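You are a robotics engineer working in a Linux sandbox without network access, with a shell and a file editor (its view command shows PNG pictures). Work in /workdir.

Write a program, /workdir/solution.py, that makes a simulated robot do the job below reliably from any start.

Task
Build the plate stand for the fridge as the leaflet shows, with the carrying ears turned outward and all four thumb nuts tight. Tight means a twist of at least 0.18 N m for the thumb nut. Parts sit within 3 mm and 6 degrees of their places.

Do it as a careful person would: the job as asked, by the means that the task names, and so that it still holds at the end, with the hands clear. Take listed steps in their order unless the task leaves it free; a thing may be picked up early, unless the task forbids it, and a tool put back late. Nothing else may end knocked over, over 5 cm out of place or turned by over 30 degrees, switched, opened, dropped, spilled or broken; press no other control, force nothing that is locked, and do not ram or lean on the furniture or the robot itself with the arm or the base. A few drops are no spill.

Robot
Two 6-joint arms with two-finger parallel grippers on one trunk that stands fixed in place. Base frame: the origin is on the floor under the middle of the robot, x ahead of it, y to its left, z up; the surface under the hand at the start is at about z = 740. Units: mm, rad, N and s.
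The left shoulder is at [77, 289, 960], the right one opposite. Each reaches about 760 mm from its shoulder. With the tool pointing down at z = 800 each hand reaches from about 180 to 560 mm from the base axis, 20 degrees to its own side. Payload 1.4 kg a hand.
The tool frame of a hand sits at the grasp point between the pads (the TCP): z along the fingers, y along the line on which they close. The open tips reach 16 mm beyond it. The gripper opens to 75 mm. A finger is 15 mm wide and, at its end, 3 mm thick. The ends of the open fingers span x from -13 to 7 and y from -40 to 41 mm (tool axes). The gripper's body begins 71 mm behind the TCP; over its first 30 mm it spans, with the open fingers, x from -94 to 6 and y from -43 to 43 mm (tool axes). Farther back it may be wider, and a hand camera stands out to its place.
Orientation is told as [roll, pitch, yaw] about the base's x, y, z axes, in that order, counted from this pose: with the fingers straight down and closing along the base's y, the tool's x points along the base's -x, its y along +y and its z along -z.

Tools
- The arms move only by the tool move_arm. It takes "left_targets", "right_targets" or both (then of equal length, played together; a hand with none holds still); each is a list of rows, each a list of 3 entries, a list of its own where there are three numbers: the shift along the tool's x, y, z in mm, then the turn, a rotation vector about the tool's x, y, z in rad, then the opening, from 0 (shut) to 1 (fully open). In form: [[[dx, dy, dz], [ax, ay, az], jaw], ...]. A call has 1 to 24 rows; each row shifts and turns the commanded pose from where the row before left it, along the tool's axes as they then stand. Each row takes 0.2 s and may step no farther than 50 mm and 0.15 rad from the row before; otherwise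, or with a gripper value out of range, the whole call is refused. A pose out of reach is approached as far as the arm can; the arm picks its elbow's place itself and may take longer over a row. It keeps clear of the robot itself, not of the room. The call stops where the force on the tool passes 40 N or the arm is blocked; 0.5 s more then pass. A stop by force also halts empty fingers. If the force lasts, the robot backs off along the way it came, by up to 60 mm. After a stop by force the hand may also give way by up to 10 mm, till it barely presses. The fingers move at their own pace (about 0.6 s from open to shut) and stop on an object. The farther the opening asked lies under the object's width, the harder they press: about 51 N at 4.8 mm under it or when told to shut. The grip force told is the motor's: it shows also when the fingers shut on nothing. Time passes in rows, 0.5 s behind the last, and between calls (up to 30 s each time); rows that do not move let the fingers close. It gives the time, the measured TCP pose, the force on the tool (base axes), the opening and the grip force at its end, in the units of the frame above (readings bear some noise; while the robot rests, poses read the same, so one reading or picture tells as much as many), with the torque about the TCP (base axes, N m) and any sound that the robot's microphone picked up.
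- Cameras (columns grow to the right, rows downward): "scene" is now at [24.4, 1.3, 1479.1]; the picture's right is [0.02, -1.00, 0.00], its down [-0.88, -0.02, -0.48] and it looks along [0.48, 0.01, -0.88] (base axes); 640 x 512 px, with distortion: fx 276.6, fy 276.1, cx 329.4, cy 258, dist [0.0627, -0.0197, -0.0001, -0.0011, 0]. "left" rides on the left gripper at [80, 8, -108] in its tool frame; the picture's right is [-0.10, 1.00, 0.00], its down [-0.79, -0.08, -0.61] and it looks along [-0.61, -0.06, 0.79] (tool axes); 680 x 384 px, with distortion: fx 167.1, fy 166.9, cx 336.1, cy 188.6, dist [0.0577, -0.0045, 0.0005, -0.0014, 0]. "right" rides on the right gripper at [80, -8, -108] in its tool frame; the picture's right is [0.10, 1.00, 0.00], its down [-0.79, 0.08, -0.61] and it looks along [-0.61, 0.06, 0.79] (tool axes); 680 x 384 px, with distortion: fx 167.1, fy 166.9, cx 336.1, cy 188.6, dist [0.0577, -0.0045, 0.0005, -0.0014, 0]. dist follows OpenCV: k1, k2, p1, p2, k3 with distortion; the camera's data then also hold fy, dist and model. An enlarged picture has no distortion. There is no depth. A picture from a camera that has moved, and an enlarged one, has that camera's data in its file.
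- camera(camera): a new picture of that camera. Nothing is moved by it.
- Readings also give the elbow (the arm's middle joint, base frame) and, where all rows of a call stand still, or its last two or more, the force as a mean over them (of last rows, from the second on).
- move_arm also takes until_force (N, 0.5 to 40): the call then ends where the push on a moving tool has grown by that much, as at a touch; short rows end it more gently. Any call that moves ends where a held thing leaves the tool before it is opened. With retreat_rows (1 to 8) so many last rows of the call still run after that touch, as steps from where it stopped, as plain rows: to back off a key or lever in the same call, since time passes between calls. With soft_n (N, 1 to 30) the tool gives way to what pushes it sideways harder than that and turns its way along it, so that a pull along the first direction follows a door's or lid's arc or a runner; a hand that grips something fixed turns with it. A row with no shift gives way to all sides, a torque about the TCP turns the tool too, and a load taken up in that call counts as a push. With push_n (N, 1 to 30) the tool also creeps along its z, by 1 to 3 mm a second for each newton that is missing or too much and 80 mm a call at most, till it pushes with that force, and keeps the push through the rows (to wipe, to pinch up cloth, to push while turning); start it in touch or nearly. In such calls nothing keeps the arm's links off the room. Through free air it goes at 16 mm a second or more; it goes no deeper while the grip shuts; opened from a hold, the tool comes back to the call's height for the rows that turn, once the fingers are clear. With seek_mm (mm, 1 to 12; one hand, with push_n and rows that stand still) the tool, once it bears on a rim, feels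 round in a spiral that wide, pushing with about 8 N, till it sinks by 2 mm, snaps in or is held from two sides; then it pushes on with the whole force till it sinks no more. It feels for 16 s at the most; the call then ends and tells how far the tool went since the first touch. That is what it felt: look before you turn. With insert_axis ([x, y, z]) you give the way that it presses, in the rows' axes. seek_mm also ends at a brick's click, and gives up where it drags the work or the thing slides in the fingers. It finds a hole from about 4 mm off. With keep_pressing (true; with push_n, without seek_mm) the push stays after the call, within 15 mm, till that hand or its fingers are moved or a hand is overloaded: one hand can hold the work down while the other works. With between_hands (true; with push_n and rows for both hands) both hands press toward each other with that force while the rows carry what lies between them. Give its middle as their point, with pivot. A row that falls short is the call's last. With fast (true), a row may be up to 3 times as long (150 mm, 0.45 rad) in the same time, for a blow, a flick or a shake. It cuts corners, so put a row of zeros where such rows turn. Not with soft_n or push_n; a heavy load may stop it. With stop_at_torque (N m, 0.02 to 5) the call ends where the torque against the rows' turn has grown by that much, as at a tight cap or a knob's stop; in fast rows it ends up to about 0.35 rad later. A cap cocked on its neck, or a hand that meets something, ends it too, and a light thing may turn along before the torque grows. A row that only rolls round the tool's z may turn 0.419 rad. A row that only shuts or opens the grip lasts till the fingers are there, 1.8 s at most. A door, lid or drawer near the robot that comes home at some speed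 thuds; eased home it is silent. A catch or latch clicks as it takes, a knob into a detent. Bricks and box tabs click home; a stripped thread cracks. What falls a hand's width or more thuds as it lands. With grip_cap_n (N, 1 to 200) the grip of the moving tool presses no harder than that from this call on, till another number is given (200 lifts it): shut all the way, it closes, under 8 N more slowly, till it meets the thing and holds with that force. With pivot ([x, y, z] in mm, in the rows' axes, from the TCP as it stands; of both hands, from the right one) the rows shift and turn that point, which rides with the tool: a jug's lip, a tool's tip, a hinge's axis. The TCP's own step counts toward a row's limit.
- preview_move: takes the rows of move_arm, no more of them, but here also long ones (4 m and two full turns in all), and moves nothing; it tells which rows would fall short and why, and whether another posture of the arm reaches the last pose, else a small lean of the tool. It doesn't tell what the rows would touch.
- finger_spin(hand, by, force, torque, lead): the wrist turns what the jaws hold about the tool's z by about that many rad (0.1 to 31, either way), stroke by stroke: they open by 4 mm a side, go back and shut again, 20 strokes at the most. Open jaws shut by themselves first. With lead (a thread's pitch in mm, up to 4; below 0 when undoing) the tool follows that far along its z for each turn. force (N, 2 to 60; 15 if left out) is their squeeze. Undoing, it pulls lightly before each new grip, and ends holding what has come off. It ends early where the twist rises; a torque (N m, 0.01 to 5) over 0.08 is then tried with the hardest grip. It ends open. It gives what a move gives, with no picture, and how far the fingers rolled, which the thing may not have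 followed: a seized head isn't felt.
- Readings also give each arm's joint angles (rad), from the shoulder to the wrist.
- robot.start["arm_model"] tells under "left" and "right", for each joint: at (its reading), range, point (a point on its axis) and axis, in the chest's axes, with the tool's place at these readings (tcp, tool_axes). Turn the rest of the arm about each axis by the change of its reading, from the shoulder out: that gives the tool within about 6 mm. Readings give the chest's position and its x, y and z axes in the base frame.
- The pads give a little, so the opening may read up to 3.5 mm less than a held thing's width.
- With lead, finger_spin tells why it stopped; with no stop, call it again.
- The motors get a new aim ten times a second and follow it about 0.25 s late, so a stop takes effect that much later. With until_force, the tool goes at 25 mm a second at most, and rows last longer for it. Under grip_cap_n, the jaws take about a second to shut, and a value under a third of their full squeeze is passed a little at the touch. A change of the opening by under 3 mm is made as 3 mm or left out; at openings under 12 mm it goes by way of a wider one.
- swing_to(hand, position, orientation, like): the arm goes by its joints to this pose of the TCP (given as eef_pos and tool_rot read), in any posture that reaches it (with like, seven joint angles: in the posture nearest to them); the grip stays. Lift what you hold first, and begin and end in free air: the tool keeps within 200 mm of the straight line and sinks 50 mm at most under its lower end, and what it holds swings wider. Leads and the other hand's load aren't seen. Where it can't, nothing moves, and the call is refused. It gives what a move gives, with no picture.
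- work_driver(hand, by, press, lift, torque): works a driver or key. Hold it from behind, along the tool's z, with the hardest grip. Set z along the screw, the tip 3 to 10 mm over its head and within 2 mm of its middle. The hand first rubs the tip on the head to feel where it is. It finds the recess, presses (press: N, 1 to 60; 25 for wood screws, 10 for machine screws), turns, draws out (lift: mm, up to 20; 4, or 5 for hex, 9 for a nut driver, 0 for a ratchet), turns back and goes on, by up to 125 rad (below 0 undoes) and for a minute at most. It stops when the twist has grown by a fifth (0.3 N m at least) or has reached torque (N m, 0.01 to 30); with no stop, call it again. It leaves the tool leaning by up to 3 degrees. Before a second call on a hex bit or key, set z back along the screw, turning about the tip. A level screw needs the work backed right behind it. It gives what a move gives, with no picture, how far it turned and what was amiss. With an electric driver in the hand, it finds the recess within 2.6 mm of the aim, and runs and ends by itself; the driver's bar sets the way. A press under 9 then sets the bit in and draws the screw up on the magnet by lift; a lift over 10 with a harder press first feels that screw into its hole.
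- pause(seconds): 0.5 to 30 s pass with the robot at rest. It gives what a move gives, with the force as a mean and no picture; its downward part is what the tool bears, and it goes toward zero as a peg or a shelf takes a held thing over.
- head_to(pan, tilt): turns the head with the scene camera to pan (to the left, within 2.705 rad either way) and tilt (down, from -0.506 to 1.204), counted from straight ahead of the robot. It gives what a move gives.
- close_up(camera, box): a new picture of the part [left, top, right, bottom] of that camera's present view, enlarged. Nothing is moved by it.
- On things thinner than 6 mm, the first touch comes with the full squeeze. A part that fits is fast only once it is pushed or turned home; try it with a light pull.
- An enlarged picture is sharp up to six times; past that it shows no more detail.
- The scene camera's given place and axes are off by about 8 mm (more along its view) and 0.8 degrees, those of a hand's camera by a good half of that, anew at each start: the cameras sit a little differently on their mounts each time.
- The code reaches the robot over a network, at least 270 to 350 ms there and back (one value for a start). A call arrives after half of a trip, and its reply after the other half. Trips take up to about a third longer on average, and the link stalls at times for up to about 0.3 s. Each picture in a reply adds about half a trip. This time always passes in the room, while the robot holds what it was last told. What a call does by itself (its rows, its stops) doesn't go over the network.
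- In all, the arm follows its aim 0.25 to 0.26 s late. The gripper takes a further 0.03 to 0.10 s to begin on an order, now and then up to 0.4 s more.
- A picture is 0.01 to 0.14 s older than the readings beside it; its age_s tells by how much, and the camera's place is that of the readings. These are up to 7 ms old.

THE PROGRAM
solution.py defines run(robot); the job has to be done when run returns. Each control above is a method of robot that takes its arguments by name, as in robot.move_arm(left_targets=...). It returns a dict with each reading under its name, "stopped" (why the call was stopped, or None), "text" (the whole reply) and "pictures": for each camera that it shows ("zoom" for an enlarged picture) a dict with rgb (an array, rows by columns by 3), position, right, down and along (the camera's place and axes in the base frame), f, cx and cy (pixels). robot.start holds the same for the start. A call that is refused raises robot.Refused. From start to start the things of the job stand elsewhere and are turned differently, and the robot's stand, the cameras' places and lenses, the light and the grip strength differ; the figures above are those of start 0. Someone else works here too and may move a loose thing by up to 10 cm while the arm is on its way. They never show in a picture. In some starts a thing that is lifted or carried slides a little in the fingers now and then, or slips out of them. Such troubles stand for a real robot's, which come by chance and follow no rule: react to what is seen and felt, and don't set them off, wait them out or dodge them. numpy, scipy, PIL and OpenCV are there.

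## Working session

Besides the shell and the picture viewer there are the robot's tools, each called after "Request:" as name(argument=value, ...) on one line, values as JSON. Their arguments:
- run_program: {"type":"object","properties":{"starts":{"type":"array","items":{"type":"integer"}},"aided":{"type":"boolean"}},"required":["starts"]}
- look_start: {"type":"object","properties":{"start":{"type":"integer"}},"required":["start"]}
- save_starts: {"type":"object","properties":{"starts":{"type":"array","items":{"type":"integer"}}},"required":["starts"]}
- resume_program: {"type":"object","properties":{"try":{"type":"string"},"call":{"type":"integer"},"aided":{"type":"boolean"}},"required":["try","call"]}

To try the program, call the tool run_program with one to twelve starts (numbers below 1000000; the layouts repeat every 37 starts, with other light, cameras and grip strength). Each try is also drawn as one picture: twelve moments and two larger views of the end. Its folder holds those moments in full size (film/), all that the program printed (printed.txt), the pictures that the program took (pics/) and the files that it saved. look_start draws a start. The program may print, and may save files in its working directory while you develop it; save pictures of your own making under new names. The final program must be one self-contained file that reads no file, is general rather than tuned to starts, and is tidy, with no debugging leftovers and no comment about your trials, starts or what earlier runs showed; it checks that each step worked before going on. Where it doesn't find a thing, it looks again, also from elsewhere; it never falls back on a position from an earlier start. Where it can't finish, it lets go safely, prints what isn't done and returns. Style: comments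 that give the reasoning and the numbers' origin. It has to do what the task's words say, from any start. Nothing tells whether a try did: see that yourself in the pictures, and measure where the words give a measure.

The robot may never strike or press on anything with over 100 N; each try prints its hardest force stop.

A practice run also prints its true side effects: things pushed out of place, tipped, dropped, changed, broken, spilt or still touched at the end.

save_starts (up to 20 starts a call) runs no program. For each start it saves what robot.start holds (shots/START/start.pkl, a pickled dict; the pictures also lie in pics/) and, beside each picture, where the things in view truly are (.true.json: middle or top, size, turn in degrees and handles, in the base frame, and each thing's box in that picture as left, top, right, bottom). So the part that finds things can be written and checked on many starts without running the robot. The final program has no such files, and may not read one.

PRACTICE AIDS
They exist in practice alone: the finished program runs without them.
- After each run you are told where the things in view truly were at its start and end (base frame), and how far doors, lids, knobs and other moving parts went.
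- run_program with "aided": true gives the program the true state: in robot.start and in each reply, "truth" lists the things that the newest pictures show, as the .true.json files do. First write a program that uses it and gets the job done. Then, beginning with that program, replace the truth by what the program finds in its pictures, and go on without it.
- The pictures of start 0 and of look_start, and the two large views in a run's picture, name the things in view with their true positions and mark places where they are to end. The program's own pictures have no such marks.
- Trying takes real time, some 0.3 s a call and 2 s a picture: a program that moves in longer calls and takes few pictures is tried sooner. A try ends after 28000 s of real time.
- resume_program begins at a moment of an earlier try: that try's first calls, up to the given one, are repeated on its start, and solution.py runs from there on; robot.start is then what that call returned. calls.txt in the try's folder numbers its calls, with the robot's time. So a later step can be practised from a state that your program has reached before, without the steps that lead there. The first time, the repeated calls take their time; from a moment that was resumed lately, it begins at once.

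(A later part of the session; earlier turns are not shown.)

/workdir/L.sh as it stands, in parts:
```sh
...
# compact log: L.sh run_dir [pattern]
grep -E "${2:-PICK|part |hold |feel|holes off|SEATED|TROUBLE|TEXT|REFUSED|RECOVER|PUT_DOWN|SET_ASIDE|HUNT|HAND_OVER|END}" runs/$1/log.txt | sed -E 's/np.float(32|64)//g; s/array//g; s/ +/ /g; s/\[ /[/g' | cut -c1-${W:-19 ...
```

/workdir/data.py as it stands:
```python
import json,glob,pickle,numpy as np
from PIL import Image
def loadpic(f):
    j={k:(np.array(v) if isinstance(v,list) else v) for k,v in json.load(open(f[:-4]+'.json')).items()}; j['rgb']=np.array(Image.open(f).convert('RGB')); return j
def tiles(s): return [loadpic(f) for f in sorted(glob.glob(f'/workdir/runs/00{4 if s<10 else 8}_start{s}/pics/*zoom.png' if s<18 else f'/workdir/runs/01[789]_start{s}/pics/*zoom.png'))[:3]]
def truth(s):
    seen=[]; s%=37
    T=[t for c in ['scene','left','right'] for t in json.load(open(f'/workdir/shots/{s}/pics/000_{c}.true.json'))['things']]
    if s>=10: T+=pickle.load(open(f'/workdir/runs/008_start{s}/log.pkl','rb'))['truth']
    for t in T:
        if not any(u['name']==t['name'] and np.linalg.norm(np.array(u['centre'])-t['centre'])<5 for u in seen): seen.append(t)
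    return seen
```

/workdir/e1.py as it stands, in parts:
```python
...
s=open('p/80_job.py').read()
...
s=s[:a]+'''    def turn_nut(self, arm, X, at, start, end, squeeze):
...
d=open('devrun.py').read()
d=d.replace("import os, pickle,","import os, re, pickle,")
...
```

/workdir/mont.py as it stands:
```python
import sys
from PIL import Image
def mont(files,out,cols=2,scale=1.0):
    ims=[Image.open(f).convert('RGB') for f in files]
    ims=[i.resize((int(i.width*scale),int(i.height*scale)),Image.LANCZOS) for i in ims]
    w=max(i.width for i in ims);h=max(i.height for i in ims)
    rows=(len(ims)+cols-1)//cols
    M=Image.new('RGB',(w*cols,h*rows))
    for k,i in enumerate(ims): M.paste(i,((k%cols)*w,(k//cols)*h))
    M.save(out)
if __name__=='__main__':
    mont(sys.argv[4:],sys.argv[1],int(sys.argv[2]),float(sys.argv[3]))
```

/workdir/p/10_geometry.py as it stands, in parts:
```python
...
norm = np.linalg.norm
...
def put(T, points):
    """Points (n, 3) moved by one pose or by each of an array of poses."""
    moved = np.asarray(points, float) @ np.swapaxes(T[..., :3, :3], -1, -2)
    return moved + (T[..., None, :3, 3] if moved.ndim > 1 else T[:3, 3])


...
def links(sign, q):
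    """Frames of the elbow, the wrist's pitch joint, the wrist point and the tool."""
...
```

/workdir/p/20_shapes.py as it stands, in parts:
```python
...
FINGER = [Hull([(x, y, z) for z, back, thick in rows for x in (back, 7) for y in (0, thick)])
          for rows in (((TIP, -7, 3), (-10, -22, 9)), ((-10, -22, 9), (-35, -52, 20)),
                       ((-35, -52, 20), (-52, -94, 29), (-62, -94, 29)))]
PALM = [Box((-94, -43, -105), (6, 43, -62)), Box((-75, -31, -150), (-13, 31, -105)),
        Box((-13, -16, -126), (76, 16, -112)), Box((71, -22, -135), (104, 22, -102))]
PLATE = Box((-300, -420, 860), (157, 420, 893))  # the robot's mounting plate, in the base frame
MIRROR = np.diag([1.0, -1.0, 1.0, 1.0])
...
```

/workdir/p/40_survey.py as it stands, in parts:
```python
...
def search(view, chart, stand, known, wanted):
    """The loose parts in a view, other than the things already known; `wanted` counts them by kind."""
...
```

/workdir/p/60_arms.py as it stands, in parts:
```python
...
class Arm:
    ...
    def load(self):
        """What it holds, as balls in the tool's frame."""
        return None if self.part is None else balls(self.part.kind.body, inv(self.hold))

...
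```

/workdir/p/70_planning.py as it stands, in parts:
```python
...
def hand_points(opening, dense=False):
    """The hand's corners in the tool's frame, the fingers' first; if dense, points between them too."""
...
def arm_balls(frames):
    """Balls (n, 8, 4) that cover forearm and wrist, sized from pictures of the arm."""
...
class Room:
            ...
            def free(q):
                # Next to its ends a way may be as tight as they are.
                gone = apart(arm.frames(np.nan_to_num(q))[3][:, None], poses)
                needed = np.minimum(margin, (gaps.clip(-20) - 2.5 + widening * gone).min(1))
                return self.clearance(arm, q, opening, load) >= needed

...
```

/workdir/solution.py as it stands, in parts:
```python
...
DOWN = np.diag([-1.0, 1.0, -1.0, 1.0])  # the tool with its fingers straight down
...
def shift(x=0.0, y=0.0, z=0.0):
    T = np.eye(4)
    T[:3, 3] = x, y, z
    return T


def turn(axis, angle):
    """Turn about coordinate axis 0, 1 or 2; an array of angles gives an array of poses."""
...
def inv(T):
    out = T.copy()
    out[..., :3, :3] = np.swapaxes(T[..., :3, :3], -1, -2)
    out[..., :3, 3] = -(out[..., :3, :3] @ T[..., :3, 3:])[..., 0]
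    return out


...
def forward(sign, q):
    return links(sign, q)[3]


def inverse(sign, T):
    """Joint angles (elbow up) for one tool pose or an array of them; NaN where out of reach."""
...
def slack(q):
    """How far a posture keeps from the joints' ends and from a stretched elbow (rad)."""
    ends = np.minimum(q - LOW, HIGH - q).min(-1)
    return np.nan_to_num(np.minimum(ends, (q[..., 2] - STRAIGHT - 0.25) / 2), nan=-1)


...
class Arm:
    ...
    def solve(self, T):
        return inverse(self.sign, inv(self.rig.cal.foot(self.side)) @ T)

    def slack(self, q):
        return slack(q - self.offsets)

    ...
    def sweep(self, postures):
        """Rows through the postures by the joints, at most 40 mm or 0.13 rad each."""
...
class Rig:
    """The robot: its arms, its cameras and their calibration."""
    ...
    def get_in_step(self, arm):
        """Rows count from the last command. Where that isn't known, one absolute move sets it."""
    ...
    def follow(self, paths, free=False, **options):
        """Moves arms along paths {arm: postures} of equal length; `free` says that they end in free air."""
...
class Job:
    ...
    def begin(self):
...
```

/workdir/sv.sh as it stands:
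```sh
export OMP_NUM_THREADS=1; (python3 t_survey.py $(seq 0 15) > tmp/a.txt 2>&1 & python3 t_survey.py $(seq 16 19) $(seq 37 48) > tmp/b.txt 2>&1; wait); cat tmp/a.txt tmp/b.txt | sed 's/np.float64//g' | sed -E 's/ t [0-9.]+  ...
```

```bash
cd /workdir; sed -n '/\[29 t78\]/,/\[39 t/p' runs/019_start56/log.txt | sed -E 's/np.float(32|64)//g; s/ +/ /g' | cut -c1-250; ls runs/019_start56/ov runs/019_start56/film runs/019_start56; sed -n 28,40p runs/019_start56/calls.txt
```

```text
[29 t78] survey [334.72 115.19] 3 err [10.72 3.19 0. ] tilt 0 dyaw 0.1 [('ri', 267, -197, 755, 0, 0.93), ('sh', 439, -257, 777, 0, 0.98), ('sh', 437, 7, 769, 0, 0.96), ('sh', 465, -79, 777, 1, 0.95), ('sh', 577, -213, 769, 1, 0.93), ('ba', 381, 445, 
[29 t78] TEXT todo [array([220.15, 306.96, 757.53])]
[29 t78] SET_ASIDE
[29 t78] PICK left ear [220.15 306.96 757.53]
[30 t99] travel left [237.79 288.51 827.81] off [-3.84 1.07 -1.07]
[31 t99] part ear [218.72 305.27 750.32] moved [-1.43 -1.69 -7.2 ] tilt 11 0.62 err [ 8.72 1.27 -3.68] tilt 14 dyaw -0.2
[32 t103] travel left [233.3 304.82 823.67] off [-0.36 0.08 -0.78]
[33 t103] part ear [218.21 305.77 754.73] moved [-0.51 0.5 4.4 ] tilt 13 0.84 err [8.21 1.77 0.73] tilt 14 dyaw 1.3
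[34 t107] straight [225.98 298.1 787.98] off [-1.71 -0.25 -0.78] 0.4 deg F [0.1 1.1 1.5]
[35 t108] straight [220.29 292.53 759.43] off [ 2.79 4.56 20.72] 0.2 deg F [0.4 0.3 1. ]
[36 t110] TROUBLE in pick the ear isn't in the hand as it should be [0.52 0.84 0.37 0.27 0.22]
[36 t110] TROUBLE the ear isn't in the hand as it should be
[36 t110] RECOVER
[38 t114] straight [233.3 304.82 823.67] off [ 5.08 3.72 20.61] 0.3 deg F [ 1.2 -0.1 -1.7]
[39 t118] TEXT STRAYED left [ 8.6 -79. 123.61 -73.85 12.74 11.72] [-0.41 -0.48 1.66 0.89 1.48 -0.07] time: 118.5 | left_eef_pos: [332.5, 403.9, 1189.6] | left_contact_force: [0.3, -1.9, -0.9] | right_eef_pos: [320.4, -396.5, 1161.7] | right_contact_f
runs/019_start56:
calls.txt
film
film.png
frames.pkl
log.txt
ov
pics
printed.txt
solution.py
st

runs/019_start56/film:
00_0s.png
01_10s.png
02_35s.png
03_47s.png
04_57s.png
05_71s.png
06_107s.png
07_121s.png
08_151s.png
09_169s.png
10_205s.png
11_221s.png

runs/019_start56/ov:
0008_survey.jpg
0010_stand.jpg
0012_stand.jpg
0014_stand.jpg
0016_stand.jpg
0019_stand.jpg
0021_stand.jpg
0023_stand.jpg
0025_stand.jpg
0029_survey.jpg
0031_part.jpg
0033_part.jpg
0044_survey.jpg
0047_survey.jpg
0049_part.jpg
0051_part.jpg
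0062_survey.jpg
0065_survey.jpg
0068_survey.jpg
0071_survey.jpg
28 78.3 s close_up
29 78.8 s close_up
30 98.6 s move_arm
31 99.0 s close_up
32 102.9 s move_arm
33 103.2 s close_up
34 107.0 s move_arm
35 108.3 s move_arm
36 109.7 s move_arm
37 111.2 s move_arm
38 113.6 s move_arm
39 118.5 s move_arm
40 119.6 s swing_to
```

```bash
cd /workdir; python3 mont.py /tmp/m.png 2 0.8 runs/019_start56/film/06_107s.png runs/019_start56/ov/0033_part.jpg runs/019_start56/film/08_151s.png runs/019_start56/ov/0051_part.jpg; sed -n '/\[47 t121\] PICK/,/\[57 t/p' runs/019_start56/log.txt | sed -E 's/np.float(32|64)//g; s/ +/ /g' | cut -c1-200; ls runs/019_start56/pics | head -50 | tr '\n' ' '; cat runs/019_start56/printed.txt | head -20
```

```text
000_left.json 000_left.png 000_right.json 000_right.png 000_scene.json 000_scene.png 008_zoom.json 008_zoom.png 009_zoom.json 009_zoom.png 010_zoom.json 010_zoom.png 013_zoom.json 013_zoom.png 016_zoom.json 016_zoom.png 019_zoom.json 019_zoom.png 022_zoom.json 022_zoom.png 026_zoom.json 026_zoom.png 029_zoom.json 029_zoom.png 032_zoom.json 032_zoom.png 035_zoom.json 035_zoom.png 038_zoom.json 038_zoom.png 039_zoom.json 039_zoom.png 040_zoom.json 040_zoom.png 043_zoom.json 043_zoom.png 045_zoom.json 045_zoom.png 057_zoom.json 057_zoom.png 058_zoom.json 058_zoom.png 059_zoom.json 059_zoom.png 060_zoom.json 060_zoom.png 062_zoom.json 062_zoom.png 063_zoom.json 063_zoom.png The plate stand is built, and its four thumb nuts are tight.
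```

View /tmp/m.png

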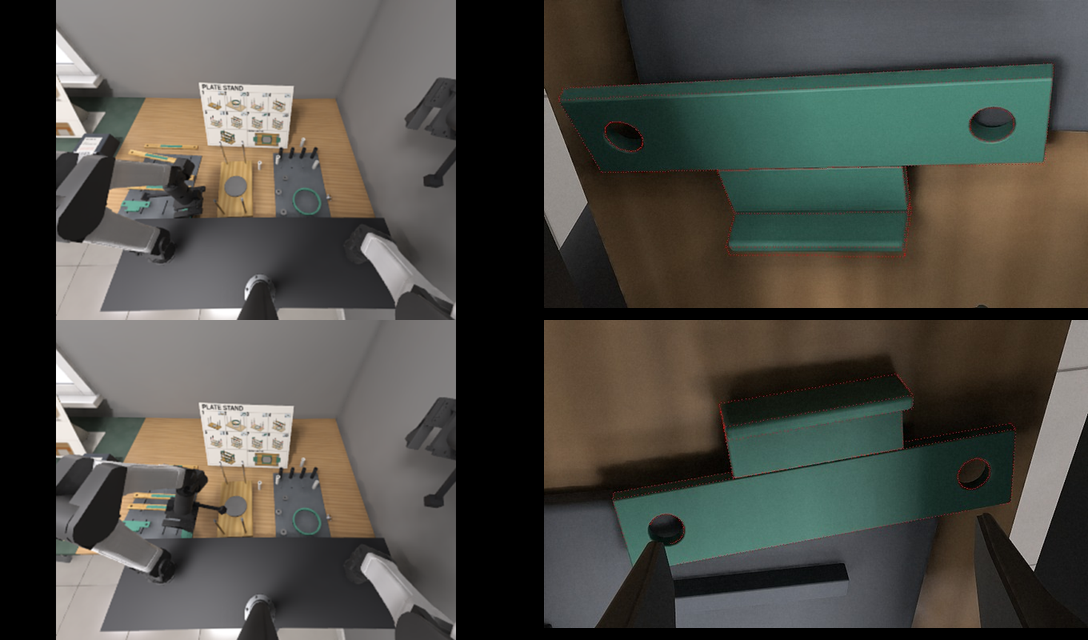

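```bash
cd /workdir; grep -E '^\[(4[89]|5[0-7]) ' runs/019_start56/log.txt | sed -E 's/np.float(32|64)//g; s/ +/ /g' | cut -c1-200; cat p/50_*.py; ls runs/019_start56/st; grep -h "preview" -r runs/*/printed.txt | head -5; ls *.py
```

```text
[48 t152] travel left [239.06 263.62 821.79] off [-0.87 0.36 -0.54]
[49 t152] part ear [217.41 306.84 754.13] moved [-2.88 -0.13 -3.43] tilt 15 0.83 err [7.41 2.84 0.13] tilt 14 dyaw 1.1
[50 t154] travel left [231.87 273.97 819.72] off [0.38 0.37 0.49]
[51 t154] part ear [217.67 307.31 753.38] moved [ 0.26 0.47 -0.75] tilt 15 0.87 err [ 7.67 3.31 -0.62] tilt 14 dyaw 1.0
[52 t157] straight [225.57 283.4 785.59] off [ 0.66 -0.77 0.46] 0.2 deg F [-0.1 0.4 0.6]
[53 t159] straight [220.09 290.81 757.26] off [ 2.27 -1.61 9.91] 0.3 deg F [-0.2 -0.8 1.5]
[54 t160] TROUBLE in pick the ear isn't in the hand as it should be [0.87]
[54 t160] TROUBLE the ear isn't in the hand as it should be
[54 t160] RECOVER
[56 t164] straight [231.87 273.97 819.72] off [ 6.66 -2.11 9.92] 0.4 deg F [ 0.6 0.4 -1.2]
[57 t169] TEXT STRAYED left [-24.67 -26.58 42.39 -35.09 -30.8 -12.04] [-0.37 -0.53 1.74 0.85 1.5 -0.06] time: 169.1 | left_eef_pos: [328.9, 396.1, 1178.9] | left_contact_force: [0.2, 0.2, -0.9] | righ
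# ------------------------------------------------------------------------------- calibration

class Calibration:
    """A Kalman filter for what the readings get wrong, and for where the stand is.

    The world is the frame in which the table is level at TABLE. Each picture of the stand ties
    one camera to it; the fingertips tie a hand's camera to its tool.
    """

    ARM = {"left": 0, "right": 18}  # each has 6 numbers for its foot, its joints and its camera's mount
    SCENE, STAND = slice(36, 42), slice(42, 45)
    # Spreads: as given for the cameras; the wrist's last joints are off by the most, 2 to 6 degrees.
    SPREAD = 2 * ([4] * 3 + [0.003] * 3 + [0.012, 0.012, 0.012, 0.03, 0.05, 0.05] + [4] * 3 + [0.008] * 3) \
        + [8] * 3 + [0.014] * 3 + [0] * 3
    PLAY = 0.002  # of a joint, unseen by its motor (rad)

    def __init__(self, mounts, head):
        self.mounts, self.head = mounts, head
        self.x, self.P = np.zeros(45), np.diag(np.square(self.SPREAD))

    def part(self, side, k, x=None):
        start = self.ARM[side] + 6 * k
        return (self.x if x is None else x)[start:start + 6]

    def foot(self, side, x=None):
        shoulder = shift(60, 300 * SIDES[side], 960)
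        return shoulder @ twist(self.part(side, 0, x)) @ inv(shoulder)

    def tool(self, side, q, x=None):
        return self.foot(side, x) @ forward(SIDES[side], q + self.part(side, 1, x))

    def camera(self, name, q=None, x=None):
        if name == "scene":
            return self.head @ twist((self.x if x is None else x)[self.SCENE])
        return self.tool(name, q, x) @ self.mounts[name] @ twist(self.part(name, 2, x))

    def stand(self, x=None):
        x, y, yaw = (self.x if x is None else x)[self.STAND]
        return shift(x, y, TABLE) @ turn(2, yaw)

    def move_stand(self, X, mm=200.0):
        """The stand is now thought to be at X, give or take so many mm."""
        self.x[self.STAND] = X[0, 3], X[1, 3], yaw_of(X)
        self.P[self.STAND, self.STAND] += np.diag(np.square([mm, mm, mm / 130]))

    def update(self, residual, noise, side=None):
        """Moves the estimate so that residual(x) gets small, unless that is unlikely (over 6 sigma)."""
        x = self.x
        for _ in range(2):
            r = residual(x)
            J = np.column_stack([(residual(x + 1e-5 * e) - r) / 1e-5 for e in np.eye(len(x))])
            joints = self.part(side, 1, J.T).T * self.PLAY if side else np.zeros((len(r), 1))
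            S = J @ self.P @ J.T + noise + joints @ joints.T
            gain, miss = self.P @ J.T @ np.linalg.inv(S), r + J @ (self.x - x)
            x = self.x - gain @ miss
        if miss @ np.linalg.solve(S, miss) > 36:
            return False
        self.x, self.P = x, self.P - gain @ S @ gain.T
        return True

    def saw_stand(self, name, q, camera, fit):
        """Takes in a fit of the stand that was made with the camera thought to be at `camera`."""
        def residual(x):
            return untwist(inv(fit.frame) @ camera @ inv(self.camera(name, q, x)) @ self.stand(x) @ inv(fit.X) @ fit.frame)

        # Neighbouring edge points share their errors, so a fit is worth about a fifth of what it claims.
        noise = np.linalg.inv(0.2 * fit.info + np.diag([1e-4] * 3 + [1] * 3)) + np.diag(np.square([0.3] * 3 + [0.001] * 3))
        if name == "scene":
            return self.update(residual, noise)
        start = self.ARM[name] + 6
        self.P[start:start + 6, start:start + 6] += np.eye(6) * 0.0005 ** 2  # the errors drift with the posture
        return self.update(residual, noise, name)

    def saw_fingertips(self, side, pictures, opening):
        """Finds the two open fingertips in pictures of the same box. They are dark in all of them."""
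        view = View(pictures[0], self.mounts[side] @ twist(self.part(side, 2)), np.zeros(3))
        light = cv2.GaussianBlur(np.max([p["rgb"].mean(2) / p["rgb"].mean() for p in pictures], axis=0), (0, 0), 0.7)
        grid = np.dstack(np.meshgrid(*map(np.arange, view.size)))
        for y in (1, -1):
            tip = np.array([5.2, y * (opening / 2 + 1), 14.7])  # the rounded corner that the camera sees
            apex, root = view.pixels([tip, (-6, y * (opening / 2 + 4), -20)])
            window = norm(grid - apex, axis=2) < 12 * view.scale(tip)
            dark = window & (light < np.mean(np.percentile(light[window], [8, 70])))
            _, labels, stats, _ = cv2.connectedComponentsWithStats(np.uint8(dark))
            finger = grid[labels == 1 + stats[1:, 4].argmax()]
            ahead = finger @ unit(apex - root)
            seen = (finger[ahead > ahead.max() - 1.5].mean(0) + unit(apex - root) - view.c) / view.f

            def residual(x):
                local = put(inv(self.mounts[side] @ twist(self.part(side, 2, x))), tip)
                return local[:2] / local[2] - seen

            self.update(residual, np.eye(2) * 0.003 ** 2)


def find_stand_again(view, seated, X, others=()):
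    """The stand near pose X, where either the camera is turned from where it is read, or the stand has been shifted."""
    group = [(STAND.body, np.eye(4)), *seated]
    eye, middle = view.camera, put(X, (0, 0, BOARD_TOP))

    def refined(start, widths, sigma=(30, 30, 20, 0.06, 0.06, 0.1)):
        return view.fit(group, start, sigma, others=others, widths=(*widths, 6, 4, 3, 2, 2))

    def with_camera_turned(roll):
        rolled = eye @ turn(2, roll) @ inv(eye)
        score, step = view.slide([(body, rolled @ X @ Y) for body, Y in group], int(min(0.16 * view.f, 150)))
        was, now = (unit(np.r_[view.pixels(put(rolled, middle)) + s - view.c, view.f]) for s in (0, step))
        return score, eye @ twist(np.r_[0, 0, 0, np.cross(was, now)]) @ inv(eye) @ rolled @ X

    fit = refined(X, (10,), (8, 8, 8, 0.03, 0.03, 0.03))
    if fit.good < SEEN:
        starts = [start for _, start in sorted(map(with_camera_turned, np.arange(-0.12, 0.13, 0.03)), key=lambda t: -t[0])[:3]]
        starts.append(view.match(STAND, [X @ turn(2, yaw) for yaw in (0, 0.05, -0.05, 0.1, -0.1)], 60, LEVEL, others, seated).X)
        fit = max([fit] + [refined(start, widths) for start in starts for widths in ((8,), (16, 12, 10, 8))], key=lambda f: f.good)
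    if fit.good < SEEN:
        # If the camera is shifted and turned at once, the board may fit while the rods' tops lie far off.
        tilts = [turn(2, a) @ turn(0, 0.08) @ turn(2, -a) for a in around(8)]
        fit = max([fit] + [refined(start @ tilt, (10, 8)) for start in (fit.X, starts[0], starts[-1]) for tilt in tilts], key=lambda f: f.good)
    return fit


bundle.py
data.py
dev.py
devrun.py
e1.py
ed.py
exp1.py
exp2.py
exp3.py
exp4.py
kin.py
mont.py
solution.py
t_bar.py
t_base.py
t_base2.py
t_base3.py
t_bundle.py
t_cal.py
t_cal2.py
t_chart.py
t_col.py
t_col2.py
t_dims.py
t_e2.py
t_ear.py
t_err.py
t_far.py
t_far2.py
t_fing.py
t_fing2.py
t_first.py
t_flow.py
t_fr.py
t_grip.py
t_hold0.py
t_load.py
t_maps.py
t_n7.py
t_n8.py
t_nd.py
t_nd2.py
t_nd3.py
t_nd4.py
t_np.py
t_nutcol.py
t_nuts.py
t_nutview.py
t_pitch.py
t_pl.py
t_plan.py
t_s17.py
t_s18.py
t_sl2.py
t_sleeve.py
t_stand.py
t_survey.py
t_sv2.py
t_tilt.py
t_wh.py
tab.py
```

```bash
cd /workdir; cat build.sh; cat > exp5.py <<'EOF'


def run(robot):
    rig = Rig(robot); out = []
    job = Job(robot); job.begin(); rig = job.rig
    arm = rig.arms[0]
    T0 = shift(330, 330, 1000) @ DOWN
    rig.follow({arm: arm.sweep([arm.solve(T0)])})
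    arm.in_step = False; rig.get_in_step(arm)
    here = forward(arm.sign, arm.aim)
    rng = np.random.default_rng(0)
    while len(out) < 400:
        y, z = rng.uniform(20, 470), rng.uniform(748, 800)
        R = turn(2, rng.uniform(-np.pi, np.pi)) @ turn(0, rng.normal() * 0.2) @ turn(1, -rng.uniform(-0.5, 1.0)) @ DOWN
        xs = np.arange(330, 150, -8.0)
        P = np.array([shift(x, y, z) @ R for x in xs])
        q = inverse(1, P)
        ok = slack(q) > 0.03
        n = np.r_[ok, False].argmin()
        if n < 14: continue
        P = P[:n]
        W = np.array([here, shift(z=150) @ P[0], *P])[:25]
        rows = [[x[:3].tolist(), x[3:].tolist(), 0.8] for x in map(untwist, inv(W[:-1]) @ W[1:])]
        try: r = robot.preview_move(left_targets=rows)
        except robot.Refused as e: r = dict(text="REFUSED " + str(e))
        out.append((W, {k: v for k, v in r.items() if k != "pictures"}))
    import pickle; pickle.dump(out, open("prev.pkl", "wb"))
EOF
./build.sh exp5.py; tail -3 solution.py
```

```text
#!/bin/sh
cd /workdir; cat p/[1-9]*.py "$@" > ${OUT:-solution.py}
        except robot.Refused as e: r = dict(text="REFUSED " + str(e))
        out.append((W, {k: v for k, v in r.items() if k != "pictures"}))
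    import pickle; pickle.dump(out, open("prev.pkl", "wb"))
```

Request:
run_program(starts=[0], aided=true)

```text
start 0: the program ran to its end; ended at 167 s after 407 calls; force stops 0; side effects: none; picture: runs/020_start0/film.png
truly, at the start (base frame, mm): plate stand base middle [407.0, -39.0, 836.0], turned -90.0 degrees; plate ring middle [320.0, -292.0, 755.0], turned -95.0 degrees; plate bar middle [404.0, 295.0, 762.0], turned -84.0 degrees; plate bar middle [458.0, 301.0, 762.0], turned -84.0 degrees; plate bar middle [512.0, 306.0, 762.0], turned -84.0 degrees; plate bar middle [635.0, 358.0, 754.0], turned 70.0 degrees; carrying ear middle [302.0, 352.0, 764.0], turned -120.0 degrees; carrying ear middle [309.0, 187.0, 764.0], turned -62.0 degrees; short sleeve middle [610.0, -200.0, 769.0], turned 52.0 degrees; long sleeve middle [535.0, -253.0, 787.0], turned -93.0 degrees; short sleeve middle [521.0, -180.0, 748.0], turned -5.0 degrees; long sleeve middle [532.0, -307.0, 787.0], turned -93.0 degrees; short sleeve middle [645.0, -364.0, 769.0], turned -12.0 degrees; long sleeve middle [529.0, -361.0, 787.0], turned -93.0 degrees; short sleeve middle [489.0, -418.0, 777.0], turned 34.0 degrees; long sleeve middle [526.0, -415.0, 787.0], turned -93.0 degrees
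truly, at the end (base frame, mm): plate stand base middle [407.0, -39.0, 836.0], turned -90.0 degrees; plate ring middle [320.0, -292.0, 755.0], turned -95.0 degrees; plate bar middle [404.0, 295.0, 762.0], turned -84.0 degrees; plate bar middle [458.0, 301.0, 762.0], turned -84.0 degrees; plate bar middle [512.0, 306.0, 762.0], turned -84.0 degrees; plate bar middle [635.0, 358.0, 754.0], turned 70.0 degrees; carrying ear middle [302.0, 352.0, 764.0], turned -120.0 degrees; carrying ear middle [309.0, 187.0, 764.0], turned -62.0 degrees; short sleeve middle [610.0, -200.0, 769.0], turned 52.0 degrees; long sleeve middle [535.0, -253.0, 787.0], turned -93.0 degrees; short sleeve middle [521.0, -180.0, 748.0], turned -5.0 degrees; long sleeve middle [532.0, -307.0, 787.0], turned -93.0 degrees; short sleeve middle [645.0, -364.0, 769.0], turned -12.0 degrees; long sleeve middle [529.0, -361.0, 787.0], turned -93.0 degrees; short sleeve middle [489.0, -418.0, 777.0], turned 34.0 degrees; long sleeve middle [526.0, -415.0, 787.0], turned -93.0 degrees
```

```bash
cd /workdir; cat > t_prev.py <<'EOF'
from dev import *
out=pickle.load(open('runs/020_start0/prev.pkl','rb'))
print(out[0][1].keys())
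for W,r in out[:5]: print(len(W), r['text'][:700],'\n')
import collections
print(collections.Counter(re.sub(r'[-\d.]+','#',r['text'])[:160] for W,r in out).most_common(8))
EOF
python3 t_prev.py
```

```text
dict_keys(['stopped', 'text', 'left hand would fall short', 'truth'])
25 left hand would fall short: row 20, 21, 22, 23, 24 (row 20: the arm would meet the robot's body; short by 8.0 mm and 0.0 rad; no clear posture reaches the last pose from here) 

25 left hand would fall short: row 19, 20, 21, 22, 23, 24 (row 19: the arm would meet the robot's body; short by 9.0 mm and 0.0 rad; no clear posture reaches the last pose from here) 

25 left hand would fall short: row 10, 11, 12, 13, 14, 15, 16, 17, 18, 19, 20, 21, 22, 23, 24 (row 10: the arm would meet the robot's body; short by 3.0 mm and 0.0 rad; no clear posture reaches the last pose from here) 

25 left hand would fall short: row 18, 19, 20, 21, 22, 23, 24 (row 18: the arm would meet the robot's body; short by 5.0 mm and 0.0 rad; no clear posture reaches the last pose from here) 

25 left hand would fall short: row 17, 18, 19, 20, 21, 22, 23, 24 (row 17: the arm would meet the robot's body; short by 6.0 mm and 0.0 rad; no clear posture reaches the last pose from here) 

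[("left hand would fall short: row #, #, #, #, #, #, # (row #: the arm would meet the robot's body; short by # mm and # rad; no clear posture reaches the last pose", 40), ("left hand would fall short: row #, #, #, #, #, #, #, # (row #: the arm would meet the robot's body; short by # mm and # rad; no clear posture reaches the last p", 38), ("left hand would fall short: row #, #, #, #, #, # (row #: the arm would meet the robot's body; short by # mm and # rad; no clear posture reaches the last pose fr", 33), ("left hand would fall short: row #, #, #, #, #, #, #, #, #, # (row #: the arm would meet the robot's body; short by # mm and # rad; no clear posture reaches the ", 33), ("left hand would fall short: row #, #, #, #, # (row #: the arm would meet the robot's body; short by # mm and # rad; no clear posture reaches the last pose from ", 31), ("left hand would fall short: row #, #, #, #, #, #, #, #, # (row #: the arm would meet the robot's body; short by # mm and # rad; no clear posture reaches the las", 29), ("left hand would fall short: row #, #, #, #, #, #, #, #, #, #, # (row #: the arm would meet the robot's body; short by # mm and # rad; no clear posture reaches t", 22), ("left hand would fall short: row #, #, #, #, #, #, #, #, #, #, #, #, #, #, # (row #: the arm would meet the robot's body; short by # mm and # rad; no clear postu", 20)]
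```

```bash
cd /workdir; cat > t_prev.py <<'EOF'
from dev import *
out=pickle.load(open('runs/020_start0/prev.pkl','rb'))
import collections
print(collections.Counter(re.sub(r'[-\d.]+(, )?','',r['text'])[:110] for W,r in out).most_common(8))
B=[];free=[]
for W,r in out:
    m=re.search(r"\(row (\d+): the arm would meet the robot's body; short by ([\d.]+) mm and ([\d.]+)",r['text'])
    if m and int(m[1])>2:
        k=int(m[1]); s=min(float(m[2]),8); T=W[k].copy(); T[0,3]+=s; B.append(T)
    elif 'fall short' not in r['text']: free.append(W[-1])
B=np.array(B); print(len(B),len(free)); pickle.dump((B,free),open('/tmp/B.pkl','wb'))
q=inverse(1,B); fr=links(1,q)
def pg(p): 
    d=np.maximum(np.maximum(PLATE.lo-p,p-PLATE.hi),0); return norm(d,axis=-1)
names=['finger','body','motor','stalk','cam']
def dense(s,n=7):
    g=np.array(list(itertools.product(*[np.linspace(a,b,n*3) for a,b in zip(s.lo,s.hi)]))); return g
G=[pg(put(B,hand_points(60,True)[:100])).min(1)]+[pg(put(B,dense(s))).min(1) for s in PALM]
ab=arm_balls(fr); G+= [pg(ab[:,k,:3])-ab[:,k,3] for k in (4,5,6,7)]
G=np.array(G).T; names+=['pitch','mid','wrist','w60']
k=G.argmin(1)
for i,n in enumerate(names):
    if (k==i).any(): print(n,(k==i).sum(),np.percentile(G[k==i,i],[0,5,25,50,75,95,100]))
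EOF
python3 t_prev.py
```

```text
[("left hand would fall short: row  (row : the arm would meet the robot's body; short by  mm and  rad; no clear p", 370), ('left hand would fall short: row  (row : joint  at its end ( is at the shoulder); short by  mm and  rad; no cle', 20), ('every row is in reach', 7), ('left hand would fall short: row  (row : joint  at its end ( is at the shoulder); short by  mm and  rad; anothe', 3)]
370 7
body 120 [ 0.    9.32 18.87 25.31 29.41 36.03 39.66]
stalk 62 [0.   0.   0.   0.   0.   0.   4.52]
cam 120 [ 0.    0.    0.    2.88 13.01 27.17 38.99]
wrist 68 [-35.66 -19.02  -2.14  15.03  23.63  33.32  39.1 ]
```

```bash
cd /workdir; cat > t_prev2.py <<'EOF'
from dev import *
from scipy.optimize import least_squares
B,free=pickle.load(open('/tmp/B.pkl','rb'))
q=inverse(1,B); fr=links(1,q)
def pg(p,lo=PLATE.lo,hi=PLATE.hi):
    d=np.maximum(lo-p,p-hi); return norm(np.maximum(d,0),axis=-1)+np.minimum(d.max(-1),0)
def dense(lo,hi,n=9): return np.array(list(itertools.product(*[np.linspace(a,b,n) for a,b in zip(lo,hi)])))
print('body only',np.percentile(pg(put(B,dense(PALM[0].lo,PALM[0].hi))).min(1),[0,5,25,50,75,95,100]))
print('body+motor',np.percentile(pg(put(B,np.vstack([dense(s.lo,s.hi) for s in PALM[:2]]))).min(1),[0,5,25,50,75,95,100]))
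rng=np.random.default_rng(0)
def model(x,K):
    S=x[:4*K].reshape(K,4); 
    return (pg(put(B,S[:,:3]))-S[:,3]).min(1)
for K in (1,2,3,4,6):
    best=None
    for t in range(25):
        x0=np.column_stack([rng.normal(-44,25,K),rng.normal(0,20,K),rng.uniform(-190,-40,K),rng.uniform(50,80,K)]).ravel()
        r=least_squares(model,x0,args=(K,),loss='soft_l1',f_scale=2,max_nfev=60)
        if best is None or r.cost<best.cost: best=r
    print(K,best.cost,np.percentile(best.fun,[0,5,25,50,75,95,100])); print(best.x.reshape(K,4))
EOF
OMP_NUM_THREADS=1 python3 t_prev2.py
```

```text
body only [ -2.15   9.53  19.27  26.52  34.27  80.77 100.65]
body+motor [ -5.68   8.81  18.35  25.79  32.65  78.16 100.65]
1 8621.729382295925 [-39.62 -18.52  -6.48  -0.44   9.33  50.67  65.01]
[[-36.55  -0.22 -93.81  82.18]]
2 3695.5470901141707 [-29.34 -13.2   -5.3   -0.05   5.33  13.96  20.42]
[[  67.96   10.96 -154.     24.86]
 [ -42.32   -0.47  -80.18   82.11]]
3 3503.295508955888 [-28.97 -13.14  -4.77  -0.01   4.65  13.75  21.04]
[[ -43.43   -0.54  -82.88   81.38]
 [  25.72   -1.02   67.34  129.17]
 [  67.77   11.37 -153.86   24.99]]
4 3337.9117704286546 [-26.24 -11.84  -4.91   0.02   4.51  13.51  22.  ]
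[[ -45.37   -2.59  -82.61   79.48]
 [  68.08    9.11 -154.61   25.17]
 [  26.2    -6.24   13.84   82.37]
 [ -18.41   34.75  -91.78   43.65]]
6 3057.4124453136033 [-20.92 -11.58  -4.69   0.1    4.34  12.31  25.8 ]
[[ -53.15   66.11 -169.37   13.29]
 [   3.53  -59.85  -81.88   15.45]
 [  32.33   30.66   -8.11   61.69]
 [  65.16   10.92 -153.44   26.86]
 [ -51.49   -1.22  -84.22   77.61]
 [  -4.98   47.11 -114.78   24.18]]
```

```bash
cd /workdir; cat > t_prev2.py <<'EOF'
from dev import *
from scipy.optimize import least_squares
B,free=pickle.load(open('/tmp/B.pkl','rb'))
q=inverse(1,B); fr=links(1,q)
def pg(p,lo=PLATE.lo,hi=PLATE.hi):
    d=np.maximum(lo-p,p-hi); return norm(np.maximum(d,0),axis=-1)+np.minimum(d.max(-1),0)
def dense(lo,hi,n=9): return np.array(list(itertools.product(*[np.linspace(a,b,n) for a,b in zip(lo,hi)])))
rng=np.random.default_rng(0)
def model(x,K):
    S=x[:4*K].reshape(K,4); lo=np.array([-300,-1000,x[-2]]); hi=np.array([157,1000,x[-1]])
    return (pg(put(B,S[:,:3]),lo,hi)-S[:,3]).min(1)
for K in (2,3,4,6):
    best=None
    for t in range(25):
        x0=np.r_[np.column_stack([rng.normal(-20,45,K),rng.normal(0,20,K),rng.uniform(-190,-40,K),rng.uniform(30,80,K)]).ravel(),rng.uniform(780,870),rng.uniform(880,930)]
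        r=least_squares(model,x0,args=(K,),loss='soft_l1',f_scale=2,max_nfev=60)
        if best is None or r.cost<best.cost: best=r
    print(K,best.cost,np.percentile(best.fun,[0,5,25,50,75,95,100])); print(best.x[:-2].reshape(K,4),best.x[-2:])
    if K==3:
        for lo in range(20,470,50):
            k=(B[:,1,3]>lo)&(B[:,1,3]<lo+50); print(' y',lo,np.percentile(best.fun[k],[10,50,90]))
EOF
OMP_NUM_THREADS=1 python3 t_prev2.py
```

```text
2 1335.1878913207474 [-6.39 -5.08 -2.54 -0.23  2.8   6.33  9.73]
[[      8.06      -3.17      24.01 1596331.59]
 [      2.33       1.03      -4.07 1596331.98]] [ 1597088.15 -1595562.86]
3 2346.444645890639 [-7.5  -6.59 -3.72 -0.17  4.4  11.07 20.87]
[[    -42.38  -95937.72 -200025.45  152649.97]
 [     39.76      -0.63       8.18  555233.32]
 [     -9.76      -2.35      31.32  555233.66]] [ 555978.29 -554473.85]
 y 20 [-5.71  2.38 10.53]
 y 70 [-6.19 -0.87  9.37]
 y 120 [-5.46 -0.15  7.39]
 y 170 [-5.58  0.58  6.95]
 y 220 [-6.34 -1.72  8.39]
 y 270 [-4.52  1.4   8.47]
 y 320 [-6.22 -1.81  9.6 ]
 y 370 [-6.39 -0.45  8.29]
 y 420 [-6.31 -0.83  6.94]
4 2070.9732713056064 [-41.79  -9.78  -1.63   0.06   1.52   9.44  30.49]
[[  83.83    9.06 -121.93   23.69]
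 [ -24.18   25.73  -47.28   50.87]
 [  -1.28  -49.24  -54.57   21.93]
 [ -78.5   -44.48  -60.77   29.13]] [800.96 852.22]
6 1435.9500697751375 [-41.54  -7.62  -1.65   0.09   1.37   6.55  18.17]
[[  -6.44   46.71  -50.96   25.93]
 [  -1.89  -47.71  -54.54   23.43]
 [  85.12    9.23 -123.15   22.31]
 [ -90.65   53.26  -39.57   12.49]
 [  -3.35    2.32 -115.63   44.29]
 [ -79.09  -45.57  -61.6    27.94]] [801.33 853.99]
```

```bash
cd /workdir; cat > t_prev3.py <<'EOF'
from dev import *
from scipy.optimize import least_squares
B,free=pickle.load(open('/tmp/B.pkl','rb'))
def pg(p,lo,hi):
    d=np.maximum(lo-p,p-hi); return norm(np.maximum(d,0),axis=-1)+np.minimum(d.max(-1),0)
def edges(C,n=9):
    return np.vstack([np.linspace(a,b,n) for a,b in itertools.combinations(C,2)])
op=60
G=[np.vstack([edges(put(Y,s.corners),4) for s in FINGER for Y in (shift(y=op/2),MIRROR@shift(y=op/2))])]+[edges(s.corners) for s in PALM]
W=[put(B,g) for g in G]; names=['finger','body','motor','stalk','cam']
def gaps(x): return np.array([pg(w,np.array([-300,-1000,x[1]]),np.array([x[0],1000,x[2]])).min(1) for w in W]).T
def model(x): return (gaps(x)-x[3:]).min(1)
for x0 in ([157,800,853],[157,860,893],[160,760,860],[160,820,830]):
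    r=least_squares(model,np.r_[x0,[10]*5].astype(float),loss='soft_l1',f_scale=2,max_nfev=60)
    k=(gaps(r.x)-r.x[3:]).argmin(1)
    print(r.cost,r.x,np.percentile(r.fun,[0,5,25,50,75,95,100]),np.bincount(k))
for i,n in enumerate(names):
    if (k==i).any(): print(n,np.percentile(r.fun[k==i],[0,5,25,50,75,95,100]))
EOF
OMP_NUM_THREADS=1 python3 t_prev3.py; python3 - <<'EOF'
import pickle,glob
s=pickle.load(open(sorted(glob.glob('/workdir/shots/*/start.pkl'))[0],'rb'))
print({k:v for k,v in s['arm_model']['left'].items()} if isinstance(s['arm_model']['left'],dict) else s['arm_model']['left'])
EOF
```

```text
1792.5823675484826 [169.51 795.1  861.72  -3.23 -22.37 -38.44 -14.22 -14.71] [-29.21 -11.12  -1.69  -0.06   1.76   7.51  22.55] [269   5   0   6  90]
19.7976939839389 [ 517.9   574.72 1135.89 -280.49 -280.39 -280.38 -280.44 -280.51] [-0.21 -0.18 -0.12 -0.06  0.03  0.39  5.99] [ 50 166  56  65  33]
1793.633916173852 [172.01 790.79 863.61  -5.75 -25.86 -42.15 -16.09 -17.08] [-30.31 -11.28  -1.7   -0.08   1.75   7.11  22.57] [270   4   0   6  90]
1791.4450247007478 [ 228.49  736.13  920.68  -62.22  -81.03 -113.47  -72.89  -73.66] [-29.2  -11.14  -1.69  -0.06   1.76   7.52  22.55] [269   5   0   7  89]
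finger [-29.2   -6.98  -1.37  -0.08   1.49   4.81  22.55]
body [-11.13  -9.64  -3.66   0.47   2.73   6.94   7.99]
stalk [-19.31 -19.19 -18.69  -2.05   7.    11.35  12.  ]
cam [-18.57 -11.72  -3.14   0.01   3.94   9.97  12.94]
{'at': [0.59359, 0.366, 0.0, 1.43728, 1.32436, 1.5776, 0.59097], 'range': [[-2.58309, 3.01942], [-1.53589, 2.05949], [0.0, 0.0], [0.03491, 3.05433], [-1.53589, 1.53589], [0.03491, 3.10669], [-2.05949, 2.05949]], 'point': [[60.0, 300.0, -40.9], [76.6, 288.8, 0.0], [76.6, 288.8, 0.0], [154.9, 236.0, 246.5], [364.0, 94.9, 248.5], [397.6, 72.2, 175.0], [365.4, 94.3, 139.2]], 'axis': [[0.0, 0.0, -1.0], [0.5593, 0.829, 0.0], [0.0, 0.0, 0.0], [0.5593, 0.829, 0.0], [0.5593, 0.829, 0.0], [0.8289, -0.5592, 0.0139], [-0.0154, 0.0021, 0.9999]], 'slides': [False, False, False, False, False, False, False], 'tcp': [323.4, 94.1, 7.5], 'tool_axes': [[-0.9999, 0.0024, -0.0154], [0.0025, 1.0, -0.0021], [0.0154, -0.0021, -0.9999]]}
```

View /workdir/runs/020_start0/film.png

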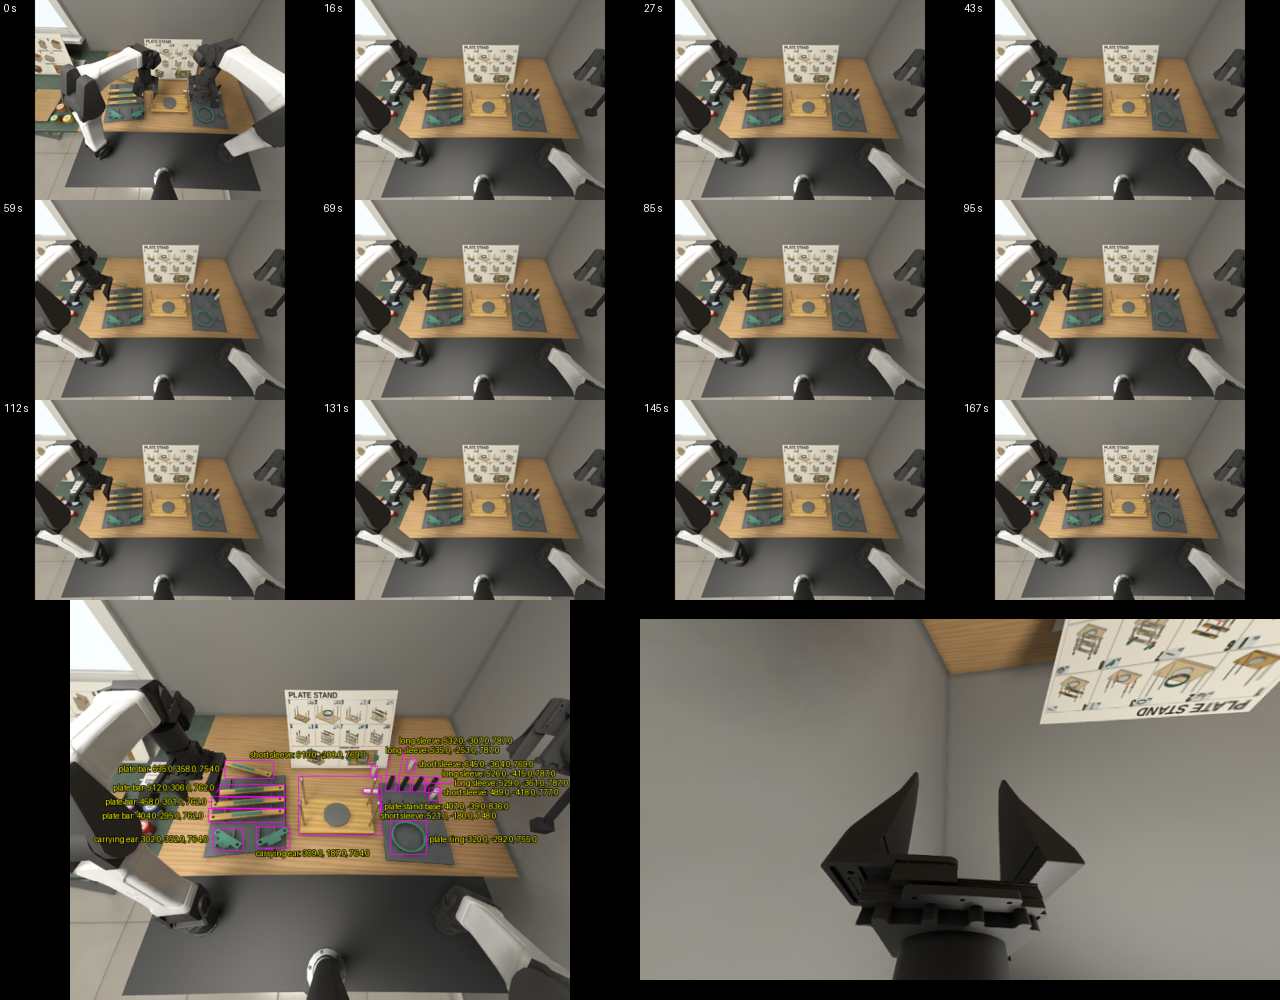

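```bash
cd /workdir; cat > exp5.py <<'EOF'


def run(robot):
    out = []
    job = Job(robot); job.begin(); rig = job.rig
    arm = rig.arms[0]
    T0 = shift(330, 330, 1000) @ DOWN
    rig.follow({arm: arm.sweep([arm.solve(T0)])})
    arm.in_step = False; rig.get_in_step(arm)
    here = forward(arm.sign, arm.aim)
    import re
    def ask(P, jaw):
        W = np.array([here, shift(z=100) @ P[0], *P])[:25]
        rows = [[x[:3].tolist(), x[3:].tolist(), jaw] for x in map(untwist, inv(W[:-1]) @ W[1:])]
        try: t = robot.preview_move(left_targets=rows)["text"]
        except robot.Refused as e: t = "REFUSED " + str(e)
        m = re.search(r"\(row (\d+): the arm would meet the robot's body", t)
        return (int(m[1]) - 2 if m else None), t
    def probe(tag, T, d, jaw):
        P = np.array([shift(*(s * d)) @ T for s in np.arange(0, 200, 9.0)])
        k, t = ask(P, jaw)
        if k is not None and k > 0:
            P = np.array([P[0]] + [shift(*(s * d)) @ P[k - 1] for s in np.arange(0, 10.6, 0.5)])
            k, t = ask(P, jaw)
        out.append((tag, P[k] if k is not None and k > 0 else None, jaw, t))
    X = np.array([-1.0, 0, 0])
    for y in (120, 300):
        for z in range(600, 900, 15): probe("cam", shift(370, y, z) @ DOWN, X, 0.8)
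    for y in range(-60, 600, 40): probe("camy", shift(370, y, 720) @ DOWN, X, 0.8)
    rng = np.random.default_rng(1)
    while len(out) < 330:
        y, z = rng.uniform(60, 400), rng.uniform(745, 800)
        T = shift(350, y, z) @ turn(2, rng.uniform(-np.pi, np.pi)) @ turn(0, rng.normal() * 0.2) @ turn(1, -rng.uniform(-0.5, 0.9)) @ DOWN
        if (slack(inverse(1, np.array([T, shift(-130) @ T]))) > 0.03).all(): probe("any", T, X, float(rng.choice([0.3, 0.55, 0.8])))
    import pickle; pickle.dump(out, open("prev.pkl", "wb"))
EOF
./build.sh exp5.py
```

```text
(no output)
```

Request:
run_program(starts=[19], aided=true)

```text
start 19: the program ran to its end; ended at 239 s after 646 calls; force stops 0; side effects: none; picture: runs/021_start19/film.png
truly, at the start (base frame, mm): plate stand base middle [324.0, 112.0, 836.0], turned 3.0 degrees; plate ring middle [255.0, -200.0, 755.0], turned -90.0 degrees; plate bar middle [320.0, 445.0, 762.0], turned -93.0 degrees; plate bar middle [374.0, 442.0, 762.0], turned -93.0 degrees; plate bar middle [480.0, 506.0, 761.0], turned 79.0 degrees; plate bar middle [555.0, 463.0, 746.0], turned 88.0 degrees; carrying ear middle [238.0, 522.0, 764.0], turned -93.0 degrees; carrying ear middle [210.0, 304.0, 754.0], turned 2.0 degrees; short sleeve middle [453.0, -84.0, 777.0], turned 85.0 degrees; long sleeve middle [485.0, -99.0, 787.0], turned -90.0 degrees; short sleeve middle [426.0, 3.0, 769.0], turned -62.0 degrees; long sleeve middle [485.0, -153.0, 787.0], turned -90.0 degrees; short sleeve middle [563.0, -219.0, 769.0], turned -104.0 degrees; long sleeve middle [485.0, -207.0, 787.0], turned -90.0 degrees; short sleeve middle [425.0, -261.0, 777.0], turned -90.0 degrees; long sleeve middle [485.0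, -261.0, 787.0], turned -90.0 degrees
truly, at the end (base frame, mm): plate stand base middle [324.0, 112.0, 836.0], turned 3.0 degrees; plate ring middle [255.0, -200.0, 755.0], turned -90.0 degrees; plate bar middle [320.0, 445.0, 762.0], turned -93.0 degrees; plate bar middle [374.0, 442.0, 762.0], turned -93.0 degrees; plate bar middle [480.0, 506.0, 761.0], turned 79.0 degrees; plate bar middle [555.0, 463.0, 746.0], turned 88.0 degrees; carrying ear middle [238.0, 522.0, 764.0], turned -93.0 degrees; carrying ear middle [210.0, 304.0, 754.0], turned 2.0 degrees; short sleeve middle [453.0, -84.0, 777.0], turned 85.0 degrees; long sleeve middle [485.0, -99.0, 787.0], turned -90.0 degrees; short sleeve middle [426.0, 3.0, 769.0], turned -62.0 degrees; long sleeve middle [485.0, -153.0, 787.0], turned -90.0 degrees; short sleeve middle [563.0, -219.0, 769.0], turned -104.0 degrees; long sleeve middle [485.0, -207.0, 787.0], turned -90.0 degrees; short sleeve middle [425.0, -261.0, 777.0], turned -90.0 degrees; long sleeve middle [485.0, -261.0, 787.0], turned -90.0 degrees
```

```bash
cd /workdir; cat > t_prev4.py <<'EOF'
from dev import *
out=pickle.load(open('runs/021_start19/prev.pkl','rb'))
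for tag in ('cam','camy'):
    print([ (int(T[1,3]),int(T[2,3]),T[0,3]) if T is not None else t[-60:-40] for g,T,j,t in out if g==tag])
EOF
python3 t_prev4.py | sed 's/np.float64//g'
```

```text
['', '', '', '', (120, 660, (249.0)), (120, 675, (263.0)), (120, 690, (263.0)), (120, 705, (263.0)), (120, 720, (263.0)), (120, 735, (262.5)), (120, 750, (251.0)), '', '', '', '', '', '', '', '', '', '', '', '', '', (300, 660, (249.0)), (300, 675, (263.0)), (300, 690, (263.0)), (300, 705, (263.0)), (300, 720, (263.0)), (300, 735, (262.5)), (300, 750, (251.5)), (300, 765, (202.5)), (300, 780, (199.0)), (300, 795, (208.0)), (300, 810, (220.5)), (300, 825, (225.0)), (300, 840, (225.0)), (300, 855, (224.0)), (300, 870, (221.0)), (300, 885, (216.5))]
[(-60, 720, (263.0)), (-20, 720, (263.0)), (20, 720, (263.0)), (60, 720, (263.0)), (100, 720, (263.0)), (140, 720, (263.0)), (180, 720, (263.0)), (220, 720, (263.0)), (260, 720, (263.0)), (300, 720, (263.0)), (340, 720, (263.0)), (380, 720, (263.0)), (420, 720, (263.0)), '', '', '', '']
```

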